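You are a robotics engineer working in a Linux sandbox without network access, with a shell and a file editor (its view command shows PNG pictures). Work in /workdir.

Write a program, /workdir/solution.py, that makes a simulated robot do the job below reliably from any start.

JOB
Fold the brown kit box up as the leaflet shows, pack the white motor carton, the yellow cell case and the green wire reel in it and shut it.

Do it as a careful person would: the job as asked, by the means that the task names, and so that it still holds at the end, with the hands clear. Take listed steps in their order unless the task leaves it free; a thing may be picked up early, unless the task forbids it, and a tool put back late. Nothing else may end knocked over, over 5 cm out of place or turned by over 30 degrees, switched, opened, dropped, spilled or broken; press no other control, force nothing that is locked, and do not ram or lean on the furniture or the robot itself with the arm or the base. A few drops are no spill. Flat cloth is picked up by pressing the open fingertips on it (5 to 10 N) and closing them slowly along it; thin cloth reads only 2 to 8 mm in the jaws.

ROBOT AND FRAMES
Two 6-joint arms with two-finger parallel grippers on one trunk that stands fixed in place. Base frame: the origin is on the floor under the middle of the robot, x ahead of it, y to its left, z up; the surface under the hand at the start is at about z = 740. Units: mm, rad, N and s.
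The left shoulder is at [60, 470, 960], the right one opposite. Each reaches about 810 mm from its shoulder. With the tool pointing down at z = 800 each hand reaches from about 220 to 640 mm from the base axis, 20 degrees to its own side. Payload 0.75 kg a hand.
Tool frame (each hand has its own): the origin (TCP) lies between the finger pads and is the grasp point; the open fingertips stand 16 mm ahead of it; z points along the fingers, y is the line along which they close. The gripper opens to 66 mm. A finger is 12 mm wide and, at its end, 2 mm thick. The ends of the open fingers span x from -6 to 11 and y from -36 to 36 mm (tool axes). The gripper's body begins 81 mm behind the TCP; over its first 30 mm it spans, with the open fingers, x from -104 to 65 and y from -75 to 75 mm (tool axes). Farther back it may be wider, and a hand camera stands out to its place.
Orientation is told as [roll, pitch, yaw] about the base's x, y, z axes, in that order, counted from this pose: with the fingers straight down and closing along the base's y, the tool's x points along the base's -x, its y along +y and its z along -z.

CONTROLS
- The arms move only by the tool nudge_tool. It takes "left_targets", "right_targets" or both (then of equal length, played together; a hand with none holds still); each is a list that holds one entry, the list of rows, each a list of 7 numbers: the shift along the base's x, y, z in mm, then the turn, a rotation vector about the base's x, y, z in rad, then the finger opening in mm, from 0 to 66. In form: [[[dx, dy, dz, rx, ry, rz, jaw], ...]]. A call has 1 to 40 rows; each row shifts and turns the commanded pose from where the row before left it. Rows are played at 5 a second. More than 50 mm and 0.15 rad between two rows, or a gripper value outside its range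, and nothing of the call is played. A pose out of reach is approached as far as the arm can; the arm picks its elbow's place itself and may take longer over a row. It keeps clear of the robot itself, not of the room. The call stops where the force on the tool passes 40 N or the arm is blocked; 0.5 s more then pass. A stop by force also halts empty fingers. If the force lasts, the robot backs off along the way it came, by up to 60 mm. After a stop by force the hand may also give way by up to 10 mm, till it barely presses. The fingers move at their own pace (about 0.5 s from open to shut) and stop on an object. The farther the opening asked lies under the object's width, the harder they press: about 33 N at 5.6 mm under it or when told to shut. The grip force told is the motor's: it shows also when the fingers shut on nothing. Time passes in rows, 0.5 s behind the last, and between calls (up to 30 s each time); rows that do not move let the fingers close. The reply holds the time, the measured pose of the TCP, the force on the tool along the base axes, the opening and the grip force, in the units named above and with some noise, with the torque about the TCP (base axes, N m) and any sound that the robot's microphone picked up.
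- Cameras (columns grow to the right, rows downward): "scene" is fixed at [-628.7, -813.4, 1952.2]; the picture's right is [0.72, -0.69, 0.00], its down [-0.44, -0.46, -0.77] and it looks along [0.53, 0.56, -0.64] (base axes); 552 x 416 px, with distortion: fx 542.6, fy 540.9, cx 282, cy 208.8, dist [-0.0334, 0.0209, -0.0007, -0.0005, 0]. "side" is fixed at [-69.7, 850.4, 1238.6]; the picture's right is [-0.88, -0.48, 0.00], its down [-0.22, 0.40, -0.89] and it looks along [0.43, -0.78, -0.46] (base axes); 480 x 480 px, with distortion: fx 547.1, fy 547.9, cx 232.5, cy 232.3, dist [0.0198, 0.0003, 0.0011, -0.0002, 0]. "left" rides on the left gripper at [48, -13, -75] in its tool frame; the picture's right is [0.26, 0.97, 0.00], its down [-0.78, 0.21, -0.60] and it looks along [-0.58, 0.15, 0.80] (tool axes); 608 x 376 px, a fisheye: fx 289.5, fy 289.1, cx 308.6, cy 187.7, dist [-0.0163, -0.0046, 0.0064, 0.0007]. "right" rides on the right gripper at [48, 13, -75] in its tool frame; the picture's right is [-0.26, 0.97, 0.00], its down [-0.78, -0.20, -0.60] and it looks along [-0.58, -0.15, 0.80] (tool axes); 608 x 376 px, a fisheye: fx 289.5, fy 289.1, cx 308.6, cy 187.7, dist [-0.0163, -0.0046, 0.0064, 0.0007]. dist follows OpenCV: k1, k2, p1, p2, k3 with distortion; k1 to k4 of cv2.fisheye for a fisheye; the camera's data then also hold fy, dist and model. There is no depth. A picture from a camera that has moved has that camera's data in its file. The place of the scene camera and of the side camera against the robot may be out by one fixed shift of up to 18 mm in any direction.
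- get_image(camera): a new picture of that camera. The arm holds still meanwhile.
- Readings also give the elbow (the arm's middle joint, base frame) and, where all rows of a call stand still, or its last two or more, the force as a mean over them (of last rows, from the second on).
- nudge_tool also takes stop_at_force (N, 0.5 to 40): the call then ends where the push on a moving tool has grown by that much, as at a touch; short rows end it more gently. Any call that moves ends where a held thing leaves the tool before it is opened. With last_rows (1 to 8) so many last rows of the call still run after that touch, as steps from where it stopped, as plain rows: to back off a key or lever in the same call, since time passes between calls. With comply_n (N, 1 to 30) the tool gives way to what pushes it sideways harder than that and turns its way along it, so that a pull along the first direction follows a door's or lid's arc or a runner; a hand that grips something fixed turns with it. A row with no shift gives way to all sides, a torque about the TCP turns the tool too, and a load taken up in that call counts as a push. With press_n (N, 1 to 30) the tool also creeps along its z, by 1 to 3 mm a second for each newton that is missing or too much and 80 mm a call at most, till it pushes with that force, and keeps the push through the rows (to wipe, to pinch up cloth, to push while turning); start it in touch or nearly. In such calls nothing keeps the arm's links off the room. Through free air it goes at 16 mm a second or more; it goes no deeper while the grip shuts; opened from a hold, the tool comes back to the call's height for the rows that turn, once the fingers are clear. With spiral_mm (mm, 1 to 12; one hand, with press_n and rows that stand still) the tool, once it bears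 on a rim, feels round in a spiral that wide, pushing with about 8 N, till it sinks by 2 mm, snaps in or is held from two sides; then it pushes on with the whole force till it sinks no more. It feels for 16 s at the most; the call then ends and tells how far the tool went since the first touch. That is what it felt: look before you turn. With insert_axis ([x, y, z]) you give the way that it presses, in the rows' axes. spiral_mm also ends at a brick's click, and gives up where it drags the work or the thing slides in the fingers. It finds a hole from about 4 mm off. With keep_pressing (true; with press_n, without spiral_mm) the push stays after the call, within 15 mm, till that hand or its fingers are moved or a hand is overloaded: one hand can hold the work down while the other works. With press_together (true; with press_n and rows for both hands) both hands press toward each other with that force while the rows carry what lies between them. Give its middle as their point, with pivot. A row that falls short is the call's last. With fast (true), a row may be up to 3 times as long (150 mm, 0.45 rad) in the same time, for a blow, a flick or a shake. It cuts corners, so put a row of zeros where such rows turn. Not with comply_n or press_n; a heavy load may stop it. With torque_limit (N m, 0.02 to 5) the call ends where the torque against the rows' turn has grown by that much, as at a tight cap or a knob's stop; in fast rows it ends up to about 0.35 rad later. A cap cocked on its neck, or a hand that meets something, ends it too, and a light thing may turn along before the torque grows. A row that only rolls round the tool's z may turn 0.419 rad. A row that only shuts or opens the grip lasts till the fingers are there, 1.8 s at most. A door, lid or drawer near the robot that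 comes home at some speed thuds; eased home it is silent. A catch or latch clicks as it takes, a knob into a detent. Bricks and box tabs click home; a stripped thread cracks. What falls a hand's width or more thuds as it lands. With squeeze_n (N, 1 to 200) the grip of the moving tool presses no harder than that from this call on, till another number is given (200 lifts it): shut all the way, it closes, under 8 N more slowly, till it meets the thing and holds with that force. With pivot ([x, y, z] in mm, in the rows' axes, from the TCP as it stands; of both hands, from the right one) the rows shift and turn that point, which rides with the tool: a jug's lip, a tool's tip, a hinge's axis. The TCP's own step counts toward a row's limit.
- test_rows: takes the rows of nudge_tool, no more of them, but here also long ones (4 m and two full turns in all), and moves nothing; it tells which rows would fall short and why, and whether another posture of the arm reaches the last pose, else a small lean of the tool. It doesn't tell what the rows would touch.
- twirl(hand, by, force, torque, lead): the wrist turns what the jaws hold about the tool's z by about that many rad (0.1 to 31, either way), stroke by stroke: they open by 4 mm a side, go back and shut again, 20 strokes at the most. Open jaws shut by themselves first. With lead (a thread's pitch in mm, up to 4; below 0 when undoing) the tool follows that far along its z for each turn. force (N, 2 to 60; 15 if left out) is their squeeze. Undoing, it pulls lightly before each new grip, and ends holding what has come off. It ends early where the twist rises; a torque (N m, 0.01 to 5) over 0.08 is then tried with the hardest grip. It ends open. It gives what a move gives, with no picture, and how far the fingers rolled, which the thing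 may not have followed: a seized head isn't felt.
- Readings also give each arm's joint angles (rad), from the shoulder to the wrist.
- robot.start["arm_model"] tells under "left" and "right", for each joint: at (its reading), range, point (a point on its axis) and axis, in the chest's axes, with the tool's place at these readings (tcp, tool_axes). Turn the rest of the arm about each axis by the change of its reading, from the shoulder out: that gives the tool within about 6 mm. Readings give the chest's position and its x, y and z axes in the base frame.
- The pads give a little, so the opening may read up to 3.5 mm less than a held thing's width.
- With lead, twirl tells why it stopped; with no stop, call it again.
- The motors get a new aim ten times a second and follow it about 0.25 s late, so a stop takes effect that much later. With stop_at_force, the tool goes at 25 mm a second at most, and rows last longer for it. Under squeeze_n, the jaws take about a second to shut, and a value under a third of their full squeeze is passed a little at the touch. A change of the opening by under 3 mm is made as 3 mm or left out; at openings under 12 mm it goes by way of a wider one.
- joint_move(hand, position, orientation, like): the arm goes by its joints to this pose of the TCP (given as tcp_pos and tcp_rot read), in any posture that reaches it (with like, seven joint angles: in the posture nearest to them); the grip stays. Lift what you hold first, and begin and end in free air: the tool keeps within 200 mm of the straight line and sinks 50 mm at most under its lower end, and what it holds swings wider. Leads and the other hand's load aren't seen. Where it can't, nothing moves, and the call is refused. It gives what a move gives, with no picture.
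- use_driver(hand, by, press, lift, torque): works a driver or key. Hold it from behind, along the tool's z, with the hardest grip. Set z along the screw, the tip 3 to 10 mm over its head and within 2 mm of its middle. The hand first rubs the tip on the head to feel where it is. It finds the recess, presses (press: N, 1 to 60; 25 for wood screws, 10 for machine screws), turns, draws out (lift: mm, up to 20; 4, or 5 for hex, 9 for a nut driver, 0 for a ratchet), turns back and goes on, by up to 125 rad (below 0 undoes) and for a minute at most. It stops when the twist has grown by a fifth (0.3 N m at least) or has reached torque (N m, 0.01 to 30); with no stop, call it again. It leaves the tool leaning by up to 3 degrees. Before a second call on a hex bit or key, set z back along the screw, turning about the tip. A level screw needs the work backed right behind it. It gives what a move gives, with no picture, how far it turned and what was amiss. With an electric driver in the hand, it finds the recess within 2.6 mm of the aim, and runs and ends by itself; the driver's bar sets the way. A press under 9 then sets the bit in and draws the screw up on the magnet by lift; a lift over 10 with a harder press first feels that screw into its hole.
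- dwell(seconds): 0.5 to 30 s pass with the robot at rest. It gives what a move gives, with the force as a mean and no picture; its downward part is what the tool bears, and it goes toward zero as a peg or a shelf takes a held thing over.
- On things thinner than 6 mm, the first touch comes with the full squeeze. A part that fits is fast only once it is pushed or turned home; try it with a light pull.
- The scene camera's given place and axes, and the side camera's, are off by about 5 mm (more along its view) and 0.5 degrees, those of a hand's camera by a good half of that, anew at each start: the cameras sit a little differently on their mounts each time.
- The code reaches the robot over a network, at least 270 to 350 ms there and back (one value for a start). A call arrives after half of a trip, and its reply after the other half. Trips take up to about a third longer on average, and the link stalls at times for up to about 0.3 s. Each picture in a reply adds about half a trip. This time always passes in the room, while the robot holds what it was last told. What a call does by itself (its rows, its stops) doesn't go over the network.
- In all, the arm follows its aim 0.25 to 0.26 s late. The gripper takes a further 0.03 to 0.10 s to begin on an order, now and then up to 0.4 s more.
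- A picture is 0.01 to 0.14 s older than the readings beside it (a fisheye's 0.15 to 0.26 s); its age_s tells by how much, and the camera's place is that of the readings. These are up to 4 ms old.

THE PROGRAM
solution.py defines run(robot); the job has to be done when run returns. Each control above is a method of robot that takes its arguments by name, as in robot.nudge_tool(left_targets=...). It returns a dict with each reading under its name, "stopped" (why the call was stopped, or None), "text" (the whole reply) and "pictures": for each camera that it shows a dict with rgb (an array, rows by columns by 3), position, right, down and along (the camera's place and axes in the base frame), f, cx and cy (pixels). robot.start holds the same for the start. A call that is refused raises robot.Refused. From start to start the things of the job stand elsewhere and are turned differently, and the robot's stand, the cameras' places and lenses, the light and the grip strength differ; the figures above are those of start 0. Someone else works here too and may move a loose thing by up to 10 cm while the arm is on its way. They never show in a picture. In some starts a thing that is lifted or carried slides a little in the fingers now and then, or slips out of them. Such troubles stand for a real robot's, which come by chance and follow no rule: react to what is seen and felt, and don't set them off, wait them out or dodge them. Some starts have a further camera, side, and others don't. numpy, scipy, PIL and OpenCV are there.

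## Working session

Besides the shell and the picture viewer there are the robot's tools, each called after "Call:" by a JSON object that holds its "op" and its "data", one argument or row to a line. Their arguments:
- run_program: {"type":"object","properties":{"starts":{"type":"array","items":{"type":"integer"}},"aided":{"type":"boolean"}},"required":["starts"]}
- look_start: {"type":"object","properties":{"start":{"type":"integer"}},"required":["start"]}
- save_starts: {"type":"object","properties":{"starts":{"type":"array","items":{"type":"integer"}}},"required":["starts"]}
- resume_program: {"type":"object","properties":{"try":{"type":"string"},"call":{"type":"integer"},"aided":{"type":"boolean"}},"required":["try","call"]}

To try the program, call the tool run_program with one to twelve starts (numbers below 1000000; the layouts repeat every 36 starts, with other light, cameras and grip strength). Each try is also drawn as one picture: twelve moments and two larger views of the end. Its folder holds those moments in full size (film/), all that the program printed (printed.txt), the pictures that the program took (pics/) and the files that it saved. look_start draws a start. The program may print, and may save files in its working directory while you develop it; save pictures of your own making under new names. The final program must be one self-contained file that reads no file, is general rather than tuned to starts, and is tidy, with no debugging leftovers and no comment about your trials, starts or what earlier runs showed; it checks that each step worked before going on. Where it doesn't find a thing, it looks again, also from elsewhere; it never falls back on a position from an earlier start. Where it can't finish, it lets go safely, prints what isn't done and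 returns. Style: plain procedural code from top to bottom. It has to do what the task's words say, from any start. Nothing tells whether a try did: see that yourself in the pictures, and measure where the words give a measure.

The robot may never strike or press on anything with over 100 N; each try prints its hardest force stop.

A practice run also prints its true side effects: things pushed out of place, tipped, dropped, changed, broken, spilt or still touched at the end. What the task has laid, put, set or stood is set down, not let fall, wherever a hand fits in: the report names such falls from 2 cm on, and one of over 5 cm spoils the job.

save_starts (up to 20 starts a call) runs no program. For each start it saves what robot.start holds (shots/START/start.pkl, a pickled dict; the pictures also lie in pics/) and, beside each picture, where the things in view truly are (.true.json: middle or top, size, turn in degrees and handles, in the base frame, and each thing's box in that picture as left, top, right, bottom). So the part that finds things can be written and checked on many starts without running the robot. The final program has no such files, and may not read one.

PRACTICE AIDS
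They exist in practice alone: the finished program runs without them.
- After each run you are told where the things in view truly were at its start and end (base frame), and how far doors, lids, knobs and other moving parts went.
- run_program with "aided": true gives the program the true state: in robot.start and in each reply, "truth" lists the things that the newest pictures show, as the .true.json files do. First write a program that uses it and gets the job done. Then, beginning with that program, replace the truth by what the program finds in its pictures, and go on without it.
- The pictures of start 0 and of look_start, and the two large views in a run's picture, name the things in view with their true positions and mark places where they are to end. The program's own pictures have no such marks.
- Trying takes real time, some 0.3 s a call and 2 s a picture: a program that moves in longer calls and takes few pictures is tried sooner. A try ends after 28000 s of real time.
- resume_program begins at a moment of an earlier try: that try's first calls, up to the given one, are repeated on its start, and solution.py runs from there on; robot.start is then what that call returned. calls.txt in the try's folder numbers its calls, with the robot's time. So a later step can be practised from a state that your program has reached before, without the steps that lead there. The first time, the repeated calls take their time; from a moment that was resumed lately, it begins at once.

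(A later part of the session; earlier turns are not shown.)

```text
truly, parts that move: brown kit box back wall turns from 90 (shut) to 0 (open) degrees: -0 at the start, -2.6 to 90.5 on the way, 90.2 at the end; brown kit box lid turns from 90 (shut) to 0 (open) degrees: 0 at the start, -1.2 to 91.8 on the way, 91.8 at the end; brown kit box right back ear turns from 90 (shut) to 0 (open) degrees: 0 at the start, -74.8 to 154.7 on the way, 89.7 at the end; brown kit box left back ear turns from 90 (shut) to 0 (open) degrees: 0 at the start, -76.3 to 154.6 on the way, 89.7 at the end; brown kit box right lid wing turns from 90 (shut) to 0 (open) degrees: 0 at the start, 0 to 129.3 on the way, 87.9 at the end; brown kit box left lid wing turns from 90 (shut) to 0 (open) degrees: 0 at the start, 0 to 128.3 on the way, 88.1 at the end; brown kit box inner wall turns from 90 (shut) to 0 (open) degrees: 0 at the start, 0 to 137.7 on the way, 88.5 at the end; brown kit box wall top turns from 90 (shut) to 0 (open) degrees: -0 at the start, -0 to 95.1 on the way, 90.6 at the end
folding the side+ panel: stopped in row 19 (left hand): the force on the tool passed its limit at 40 N (the readings are from after the stop); the commanded pose is now the measured one
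folding the side+ panel: the side+ panel slipped from the fingers
folding the side+ panel: the side+ panel slipped from the fingers
folding the side+ panel: the side+ panel slipped from the fingers
The box is folded, packed and shut.

start 170: the program ran to its end; ended at 1223 s after 651 calls; force stops 0; side effects: none; picture: runs/193_start170/film.png
truly, at the start (base frame, mm): brown kit box middle [414.0, 55.0, 741.0], turned 166.0 degrees; white motor carton middle [483.0, 337.0, 755.0], turned 172.0 degrees; brown kit box inside top [414.0, 53.0, 743.0], turned 166.0 degrees; yellow cell case middle [324.0, -419.0, 751.0], turned -168.0 degrees; green wire reel middle [366.0, 291.0, 754.0], turned -172.0 degrees; brown kit box right back ear middle [278.0, -30.0, 741.0], turned to 0.0 degrees (shut 90.0, open 0.0); brown kit box right lid wing middle [260.0, -144.0, 741.0], turned to 0.0 degrees (shut 90.0, open 0.0); brown kit box back wall middle [386.0, -58.0, 741.0], turned to -0.0 degrees (shut 90.0, open 0.0); brown kit box lid middle [359.0, -166.0, 741.0], turned to 0.0 degrees (shut 90.0, open 0.0); brown kit box right side middle [306.0, 82.0, 741.0], turned to 0.0 degrees (shut 90.0, open 0.0); brown kit box left back ear middle [494.0, -84.0, 741.0], turned to 0.0 degrees (shut 90.0, open 0.0); brown kit box right front ear middle [335.0, 196.0, 741.0], turned to -0.0 degrees (shut 90.0, open 0.0); brown kit box lid flap middle [333.0, -269.0, 741.0], turned to 0.0 degrees (shut 90.0, open 0.0); brown kit box left lid wing middle [456.0, -193.0, 741.0], turned to 0.0 degrees (shut 90.0, open 0.0); brown kit box wall top middle [450.0, 195.0, 741.0], turned to -0.0 degrees (shut 90.0, open 0.0); brown kit box front wall middle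 [443.0, 168.0, 741.0], turned to -0.0 degrees (shut 90.0, open 0.0)
truly, at the end (base frame, mm): brown kit box middle [457.0, 17.0, 741.0], turned 91.0 degrees; white motor carton middle [474.0, 49.0, 758.0], turned -178.0 degrees; brown kit box inside top [456.0, 17.0, 743.0], turned 91.0 degrees; yellow cell case middle [472.0, -18.0, 754.0], turned 2.0 degrees; green wire reel middle [401.0, 16.0, 757.0], turned -157.0 degrees; brown kit box right side middle [456.0, 103.0, 766.0], turned to 90.5 degrees (shut 90.0, open 0.0); brown kit box right lid wing middle [454.0, 99.0, 768.0], turned to 87.9 degrees (shut 90.0, open 0.0); brown kit box left lid wing middle [457.0, -66.0, 768.0], turned to 88.1 degrees (shut 90.0, open 0.0); brown kit box left side middle [459.0, -69.0, 766.0], turned to 91.3 degrees (shut 90.0, open 0.0); brown kit box right back ear middle [368.0, 74.0, 766.0], turned to 89.7 degrees (shut 90.0, open 0.0); brown kit box left back ear middle [370.0, -44.0, 765.0], turned to 89.7 degrees (shut 90.0, open 0.0); box leaflet middle [682.0, -126.0, 873.0], turned -97.0 degrees; brown kit box right front ear middle [545.0, 75.0, 766.0], turned to 89.6 degrees (shut 90.0, open 0.0); brown kit box lid middle [453.0, 17.0, 788.0], turned to 91.7 degrees (shut 90.0, open 0.0); brown kit box left front ear middle [547.0, -38.0, 765.0], turned to 89.6 degrees (shut 90.0, open 0.0); brown kit box back wall middle [366.0, 15.0, 766.0], turned to 90.2 degrees (shut 90.0, open 0.0)
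truly, parts that move: brown kit box right back ear turns from 90 (shut) to 0 (open) degrees: 0 at the start, -75.5 to 154.1 on the way, 89.7 at the end; brown kit box right lid wing turns from 90 (shut) to 0 (open) degrees: 0 at the start, 0 to 129.7 on the way, 87.9 at the end; brown kit box back wall turns from 90 (shut) to 0 (open) degrees: -0 at the start, -2.2 to 90.5 on the way, 90.2 at the end; brown kit box lid turns from 90 (shut) to 0 (open) degrees: 0 at the start, -1.1 to 91.8 on the way, 91.7 at the end; brown kit box right side turns from 90 (shut) to 0 (open) degrees: 0 at the start, 0 to 160 on the way, 90.5 at the end; brown kit box left back ear turns from 90 (shut) to 0 (open) degrees: 0 at the start, -75.5 to 154.9 on the way, 89.7 at the end; brown kit box right front ear turns from 90 (shut) to 0 (open) degrees: -0 at the start, -75.5 to 154.8 on the way, 89.6 at the end; brown kit box lid flap turns from 90 (shut) to 0 (open) degrees: 0 at the start, 0 to 167 on the way, 94.1 at the end
The box is folded, packed and shut.

start 171: the program ran to its end; ended at 1211 s after 633 calls; force stops 0; side effects: none; picture: runs/193_start171/film.png
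truly, at the start (base frame, mm): brown kit box middle [463.0, 95.0, 741.0], turned 161.0 degrees; white motor carton middle [363.0, 372.0, 755.0], turned -31.0 degrees; brown kit box inside top [462.0, 94.0, 743.0], turned 161.0 degrees; yellow cell case middle [537.0, -413.0, 751.0], turned -107.0 degrees; green wire reel middle [522.0, 422.0, 754.0], turned -39.0 degrees; brown kit box right back ear middle [321.0, 21.0, 741.0], turned to 0.0 degrees (shut 90.0, open 0.0); brown kit box right lid wing middle [293.0, -91.0, 741.0], turned to 0.0 degrees (shut 90.0, open 0.0); brown kit box right front ear middle [395.0, 242.0, 741.0], turned to -0.0 degrees (shut 90.0, open 0.0); brown kit box back wall middle [426.0, -15.0, 741.0], turned to -0.0 degrees (shut 90.0, open 0.0); brown kit box lid middle [390.0, -120.0, 741.0], turned to 0.0 degrees (shut 90.0, open 0.0); brown kit box wall top middle [508.0, 232.0, 741.0], turned to -0.0 degrees (shut 90.0, open 0.0); brown kit box inner wall middle [517.0, 258.0, 741.0], turned to 0.0 degrees (shut 90.0, open 0.0); brown kit box front wall middle [500.0, 205.0, 741.0], turned to -0.0 degrees (shut 90.0, open 0.0); brown kit box right side middle [357.0, 131.0, 741.0], turned to 0.0 degrees (shut 90.0, open 0.0); brown kit box left lid wing middle [485.0, -156.0, 741.0], turned to 0.0 degrees (shut 90.0, open 0.0); brown kit box left back ear middle [531.0, -50.0, 741.0], turned to 0.0 degrees (shut 90.0, open 0.0)
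truly, at the end (base frame, mm): brown kit box middle [460.0, 16.0, 741.0], turned 91.0 degrees; white motor carton middle [477.0, 48.0, 758.0], turned 180.0 degrees; brown kit box inside top [458.0, 16.0, 743.0], turned 91.0 degrees; yellow cell case middle [477.0, -18.0, 754.0], turned -179.0 degrees; green wire reel middle [406.0, 16.0, 757.0], turned -39.0 degrees; brown kit box right side middle [459.0, 102.0, 766.0], turned to 90.7 degrees (shut 90.0, open 0.0); brown kit box right lid wing middle [457.0, 99.0, 768.0], turned to 88.0 degrees (shut 90.0, open 0.0); brown kit box left lid wing middle [458.0, -67.0, 769.0], turned to 88.1 degrees (shut 90.0, open 0.0); brown kit box left side middle [461.0, -70.0, 766.0], turned to 91.2 degrees (shut 90.0, open 0.0); brown kit box right back ear middle [371.0, 74.0, 766.0], turned to 89.7 degrees (shut 90.0, open 0.0); brown kit box left back ear middle [372.0, -44.0, 765.0], turned to 89.7 degrees (shut 90.0, open 0.0); brown kit box right front ear middle [547.0, 74.0, 766.0], turned to 89.6 degrees (shut 90.0, open 0.0); brown kit box lid middle [455.0, 16.0, 788.0], turned to 91.7 degrees (shut 90.0, open 0.0); brown kit box left front ear middle [549.0, -40.0, 765.0], turned to 89.6 degrees (shut 90.0, open 0.0); brown kit box back wall middle [368.0, 15.0, 766.0], turned to 90.1 degrees (shut 90.0, open 0.0); brown kit box wall top middle [548.0, 17.0, 791.0], turned to 88.3 degrees (shut 90.0, open 0.0)
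truly, parts that move: brown kit box right back ear turns from 90 (shut) to 0 (open) degrees: 0 at the start, -74.3 to 154.5 on the way, 89.7 at the end; brown kit box right lid wing turns from 90 (shut) to 0 (open) degrees: 0 at the start, 0 to 129.1 on the way, 88 at the end; brown kit box right front ear turns from 90 (shut) to 0 (open) degrees: -0 at the start, -74.3 to 154.7 on the way, 89.6 at the end; brown kit box back wall turns from 90 (shut) to 0 (open) degrees: -0 at the start, -2.1 to 90.5 on the way, 90.1 at the end; brown kit box lid turns from 90 (shut) to 0 (open) degrees: 0 at the start, -1.1 to 91.8 on the way, 91.7 at the end; brown kit box wall top turns from 90 (shut) to 0 (open) degrees: -0 at the start, -0.1 to 92 on the way, 88.3 at the end; brown kit box inner wall turns from 90 (shut) to 0 (open) degrees: 0 at the start, 0 to 139.2 on the way, 90.9 at the end; brown kit box front wall turns from 90 (shut) to 0 (open) degrees: -0 at the start, -5 to 90.7 on the way, 89.4 at the end
The box is folded, packed and shut.

start 172: the program ran to its end; ended at 1198 s after 641 calls; force stops 0; side effects: none; picture: runs/193_start172/film.png
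truly, at the start (base frame, mm): brown kit box middle [487.0, 108.0, 741.0], turned -174.0 degrees; white motor carton middle [480.0, 397.0, 755.0], turned 179.0 degrees; brown kit box inside top [487.0, 106.0, 743.0], turned -174.0 degrees; yellow cell case middle [549.0, -291.0, 751.0], turned 93.0 degrees; green wire reel middle [377.0, 510.0, 754.0], turned -12.0 degrees; brown kit box inner wall middle [470.0, 279.0, 741.0], turned to 0.0 degrees (shut 90.0, open 0.0); brown kit box right front ear middle [365.0, 214.0, 741.0], turned to -0.0 degrees (shut 90.0, open 0.0); brown kit box wall top middle [473.0, 252.0, 741.0], turned to -0.0 degrees (shut 90.0, open 0.0); brown kit box front wall middle [475.0, 224.0, 741.0], turned to -0.0 degrees (shut 90.0, open 0.0); brown kit box right back ear middle [387.0, -18.0, 741.0], turned to 0.0 degrees (shut 90.0, open 0.0); brown kit box right side middle [376.0, 97.0, 741.0], turned to 0.0 degrees (shut 90.0, open 0.0); brown kit box right lid wing middle [408.0, -131.0, 741.0], turned to 0.0 degrees (shut 90.0, open 0.0); brown kit box left front ear middle [586.0, 236.0, 741.0], turned to -0.0 degrees (shut 90.0, open 0.0); brown kit box back wall middle [498.0, -8.0, 741.0], turned to -0.0 degrees (shut 90.0, open 0.0); brown kit box lid middle [509.0, -118.0, 741.0], turned to 0.0 degrees (shut 90.0, open 0.0); brown kit box left side middle [597.0, 119.0, 741.0], turned to 0.0 degrees (shut 90.0, open 0.0)
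truly, at the end (base frame, mm): brown kit box middle [461.0, 21.0, 741.0], turned 92.0 degrees; white motor carton middle [477.0, 55.0, 758.0], turned 1.0 degrees; brown kit box inside top [460.0, 21.0, 743.0], turned 92.0 degrees; yellow cell case middle [485.0, -12.0, 754.0], turned 1.0 degrees; green wire reel middle [406.0, 21.0, 757.0], turned -10.0 degrees; brown kit box right lid wing middle [457.0, 104.0, 769.0], turned to 87.9 degrees (shut 90.0, open 0.0); brown kit box right side middle [459.0, 108.0, 766.0], turned to 90.3 degrees (shut 90.0, open 0.0); brown kit box left lid wing middle [462.0, -61.0, 769.0], turned to 88.1 degrees (shut 90.0, open 0.0); brown kit box left side middle [464.0, -65.0, 766.0], turned to 91.3 degrees (shut 90.0, open 0.0); brown kit box right back ear middle [371.0, 77.0, 766.0], turned to 89.6 degrees (shut 90.0, open 0.0); brown kit box left back ear middle [375.0, -40.0, 765.0], turned to 89.6 degrees (shut 90.0, open 0.0); brown kit box right front ear middle [548.0, 81.0, 766.0], turned to 89.6 degrees (shut 90.0, open 0.0); brown kit box lid middle [456.0, 21.0, 788.0], turned to 91.7 degrees (shut 90.0, open 0.0); brown kit box left front ear middle [552.0, -33.0, 765.0], turned to 89.6 degrees (shut 90.0, open 0.0); brown kit box back wall middle [370.0, 18.0, 766.0], turned to 89.9 degrees (shut 90.0, open 0.0); brown kit box wall top middle [550.0, 24.0, 791.0], turned to 86.7 degrees (shut 90.0, open 0.0)
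truly, parts that move: brown kit box inner wall turns from 90 (shut) to 0 (open) degrees: 0 at the start, 0 to 138.6 on the way, 92.5 at the end; brown kit box right front ear turns from 90 (shut) to 0 (open) degrees: -0 at the start, -74.7 to 154.5 on the way, 89.6 at the end; brown kit box wall top turns from 90 (shut) to 0 (open) degrees: -0 at the start, -0.1 to 89.5 on the way, 86.7 at the end; brown kit box front wall turns from 90 (shut) to 0 (open) degrees: -0 at the start, -10.1 to 90.7 on the way, 89.4 at the end; brown kit box right back ear turns from 90 (shut) to 0 (open) degrees: 0 at the start, -74.7 to 154.7 on the way, 89.6 at the end; brown kit box right side turns from 90 (shut) to 0 (open) degrees: 0 at the start, 0 to 159.8 on the way, 90.3 at the end; brown kit box right lid wing turns from 90 (shut) to 0 (open) degrees: 0 at the start, 0 to 129.9 on the way, 87.9 at the end; brown kit box left front ear turns from 90 (shut) to 0 (open) degrees: -0 at the start, -74.1 to 155.3 on the way, 89.6 at the end
folding the side+ panel: the side+ panel slipped from the fingers
The box is folded, packed and shut.

start 173: the program ran to its end; ended at 1251 s after 635 calls; force stops 0; side effects: none; picture: runs/193_start173/film.png
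truly, at the start (base frame, mm): brown kit box middle [417.0, 89.0, 741.0], turned 173.0 degrees; white motor carton middle [519.0, 348.0, 755.0], turned 30.0 degrees; brown kit box inside top [417.0, 88.0, 743.0], turned 173.0 degrees; yellow cell case middle [530.0, -331.0, 751.0], turned 33.0 degrees; green wire reel middle [314.0, 385.0, 754.0], turned -99.0 degrees; brown kit box right back ear middle [293.0, -12.0, 741.0], turned to 0.0 degrees (shut 90.0, open 0.0); brown kit box back wall middle [403.0, -26.0, 741.0], turned to -0.0 degrees (shut 90.0, open 0.0); brown kit box right lid wing middle [288.0, -127.0, 741.0], turned to 0.0 degrees (shut 90.0, open 0.0); brown kit box right side middle [307.0, 103.0, 741.0], turned to 0.0 degrees (shut 90.0, open 0.0); brown kit box right front ear middle [321.0, 220.0, 741.0], turned to -0.0 degrees (shut 90.0, open 0.0); brown kit box wall top middle [435.0, 232.0, 741.0], turned to -0.0 degrees (shut 90.0, open 0.0); brown kit box front wall middle [431.0, 205.0, 741.0], turned to -0.0 degrees (shut 90.0, open 0.0); brown kit box lid middle [389.0, -136.0, 741.0], turned to 0.0 degrees (shut 90.0, open 0.0); brown kit box inner wall middle [438.0, 260.0, 741.0], turned to 0.0 degrees (shut 90.0, open 0.0); brown kit box left back ear middle [513.0, -39.0, 741.0], turned to 0.0 degrees (shut 90.0, open 0.0); brown kit box left front ear middle [542.0, 192.0, 741.0], turned to -0.0 degrees (shut 90.0, open 0.0)
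truly, at the end (base frame, mm): brown kit box middle [473.0, 21.0, 741.0], turned 91.0 degrees; white motor carton middle [491.0, 54.0, 758.0], turned -179.0 degrees; brown kit box inside top [471.0, 21.0, 743.0], turned 91.0 degrees; yellow cell case middle [494.0, -13.0, 754.0], turned 1.0 degrees; green wire reel middle [421.0, 21.0, 757.0], turned -82.0 degrees; brown kit box right lid wing middle [469.0, 103.0, 768.0], turned to 88.0 degrees (shut 90.0, open 0.0); brown kit box right side middle [472.0, 107.0, 766.0], turned to 90.6 degrees (shut 90.0, open 0.0); brown kit box left lid wing middle [472.0, -62.0, 768.0], turned to 88.1 degrees (shut 90.0, open 0.0); brown kit box left side middle [475.0, -65.0, 766.0], turned to 91.2 degrees (shut 90.0, open 0.0); brown kit box right back ear middle [384.0, 78.0, 766.0], turned to 89.6 degrees (shut 90.0, open 0.0); brown kit box left back ear middle [386.0, -39.0, 765.0], turned to 89.6 degrees (shut 90.0, open 0.0); brown kit box lid middle [468.0, 21.0, 788.0], turned to 91.8 degrees (shut 90.0, open 0.0); brown kit box right front ear middle [560.0, 79.0, 766.0], turned to 89.6 degrees (shut 90.0, open 0.0); brown kit box left front ear middle [562.0, -34.0, 765.0], turned to 89.6 degrees (shut 90.0, open 0.0); brown kit box back wall middle [381.0, 19.0, 766.0], turned to 90.0 degrees (shut 90.0, open 0.0); brown kit box wall top middle [562.0, 22.0, 791.0], turned to 89.2 degrees (shut 90.0, open 0.0)
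truly, parts that move: brown kit box right back ear turns from 90 (shut) to 0 (open) degrees: 0 at the start, -74.3 to 154 on the way, 89.6 at the end; brown kit box back wall turns from 90 (shut) to 0 (open) degrees: -0 at the start, -2.3 to 90.5 on the way, 90 at the end; brown kit box right lid wing turns from 90 (shut) to 0 (open) degrees: 0 at the start, 0 to 129.6 on the way, 88 at the end; brown kit box right side turns from 90 (shut) to 0 (open) degrees: 0 at the start, 0 to 159.7 on the way, 90.6 at the end; brown kit box right front ear turns from 90 (shut) to 0 (open) degrees: -0 at the start, -74.3 to 154 on the way, 89.6 at the end; brown kit box wall top turns from 90 (shut) to 0 (open) degrees: -0 at the start, -0.1 to 91.2 on the way, 89.2 at the end; brown kit box front wall turns from 90 (shut) to 0 (open) degrees: -0 at the start, -8.5 to 90.7 on the way, 89.4 at the end; brown kit box lid turns from 90 (shut) to 0 (open) degrees: 0 at the start, -1.2 to 91.9 on the way, 91.8 at the end
The box is folded, packed and shut.
```

```bash
cd /workdir && cmp solution.py cand_193.py && echo same && wc -l solution.py && python3 -m py_compile solution.py && echo compiles && ls -d runs/193_* && ls runs/193_start169 && grep -n -E "open\(|pickle|truth|imwrite|np\.load|np\.save|start [0-9]|trial|DEBUG" solution.py | head -20
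```

```text
same
1611 solution.py
compiles
runs/193_start162
runs/193_start163
runs/193_start164
runs/193_start165
runs/193_start166
runs/193_start167
runs/193_start168
runs/193_start169
runs/193_start170
runs/193_start171
runs/193_start172
runs/193_start173
calls.txt
film
film.png
pics
printed.txt
solution.py
```

View /workdir/runs/193_start169/film.png

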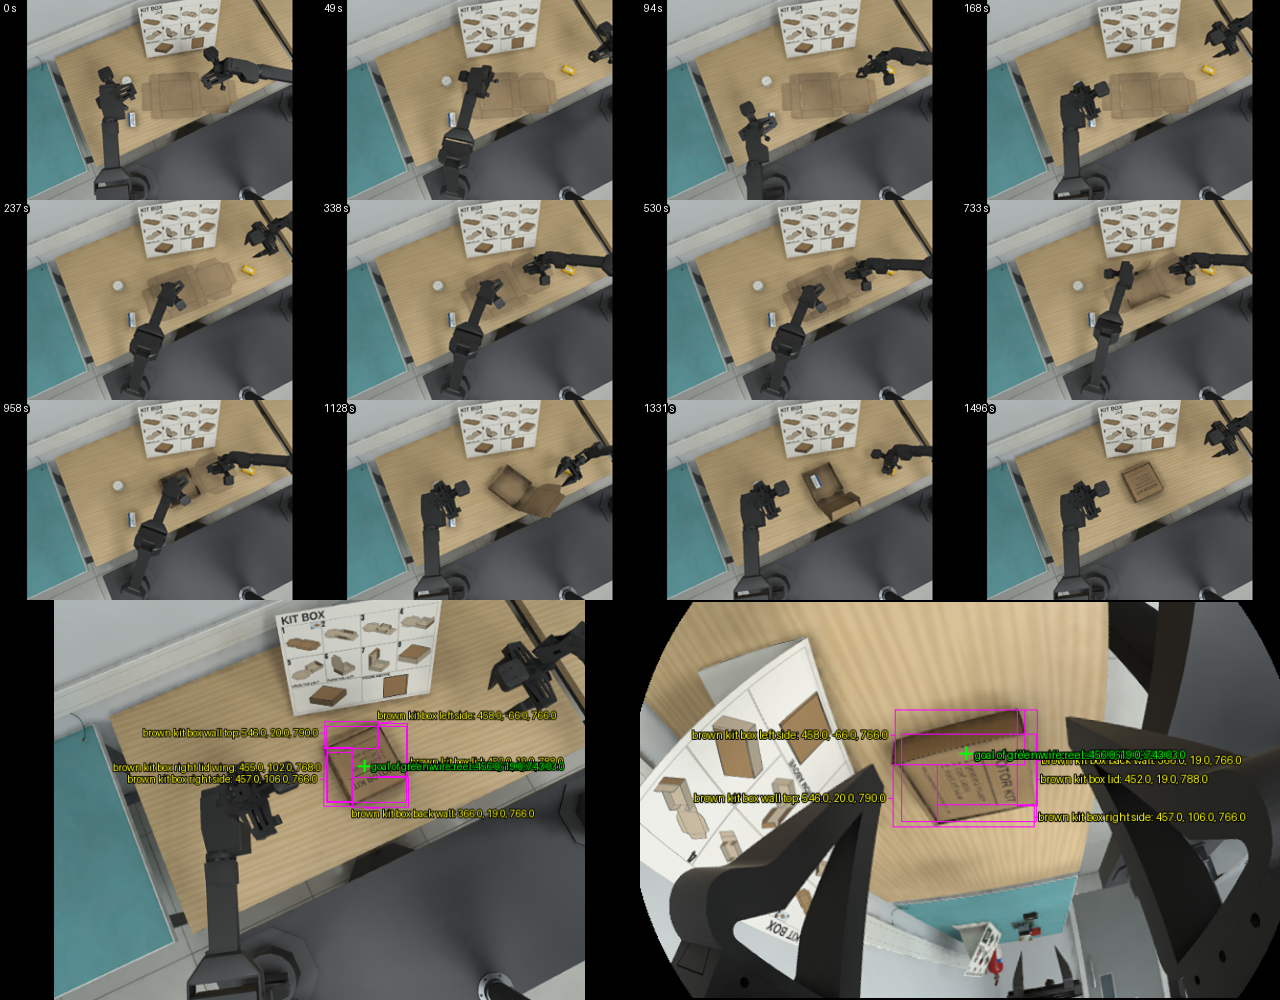

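```bash
cd /workdir && for s in 162 163 164 165 166 167 168 169 170 171 172 173; do echo "== $s: $(cmp runs/193_start$s/solution.py solution.py && echo samefile) | $(tail -n 2 runs/193_start$s/printed.txt | tr '\n' '|' | cut -c1-220)"; done
```

```text
== 162: samefile | folding the side+ panel: stopped in row 17 (left hand): the force on the tool passed its limit at 40 N (the readings are from after the stop); the commanded pose is now the measured one|The box is folded, packed and shut
== 163: samefile | folding the side- panel: the side- panel slipped from the fingers|The box is folded, packed and shut.|
== 164: samefile | folding the side- panel: stopped in row 26 (right hand): the force on the tool passed its limit at 40 N (the readings are from after the stop); the commanded pose is now the measured one|The box is folded, packed and shu
== 165: samefile | The box is folded, packed and shut.|
== 166: samefile | folding the side+ panel: the side+ panel slipped from the fingers|The box is folded, packed and shut.|
== 167: samefile | packing the motor carton: the motor carton is not in the fingers|The box is folded, packed and shut.|
== 168: samefile | The box is folded, packed and shut.|
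== 169: samefile | folding the side+ panel: the side+ panel slipped from the fingers|The box is folded, packed and shut.|
== 170: samefile | The box is folded, packed and shut.|
== 171: samefile | The box is folded, packed and shut.|
== 172: samefile | folding the side+ panel: the side+ panel slipped from the fingers|The box is folded, packed and shut.|
== 173: samefile | The box is folded, packed and shut.|
```

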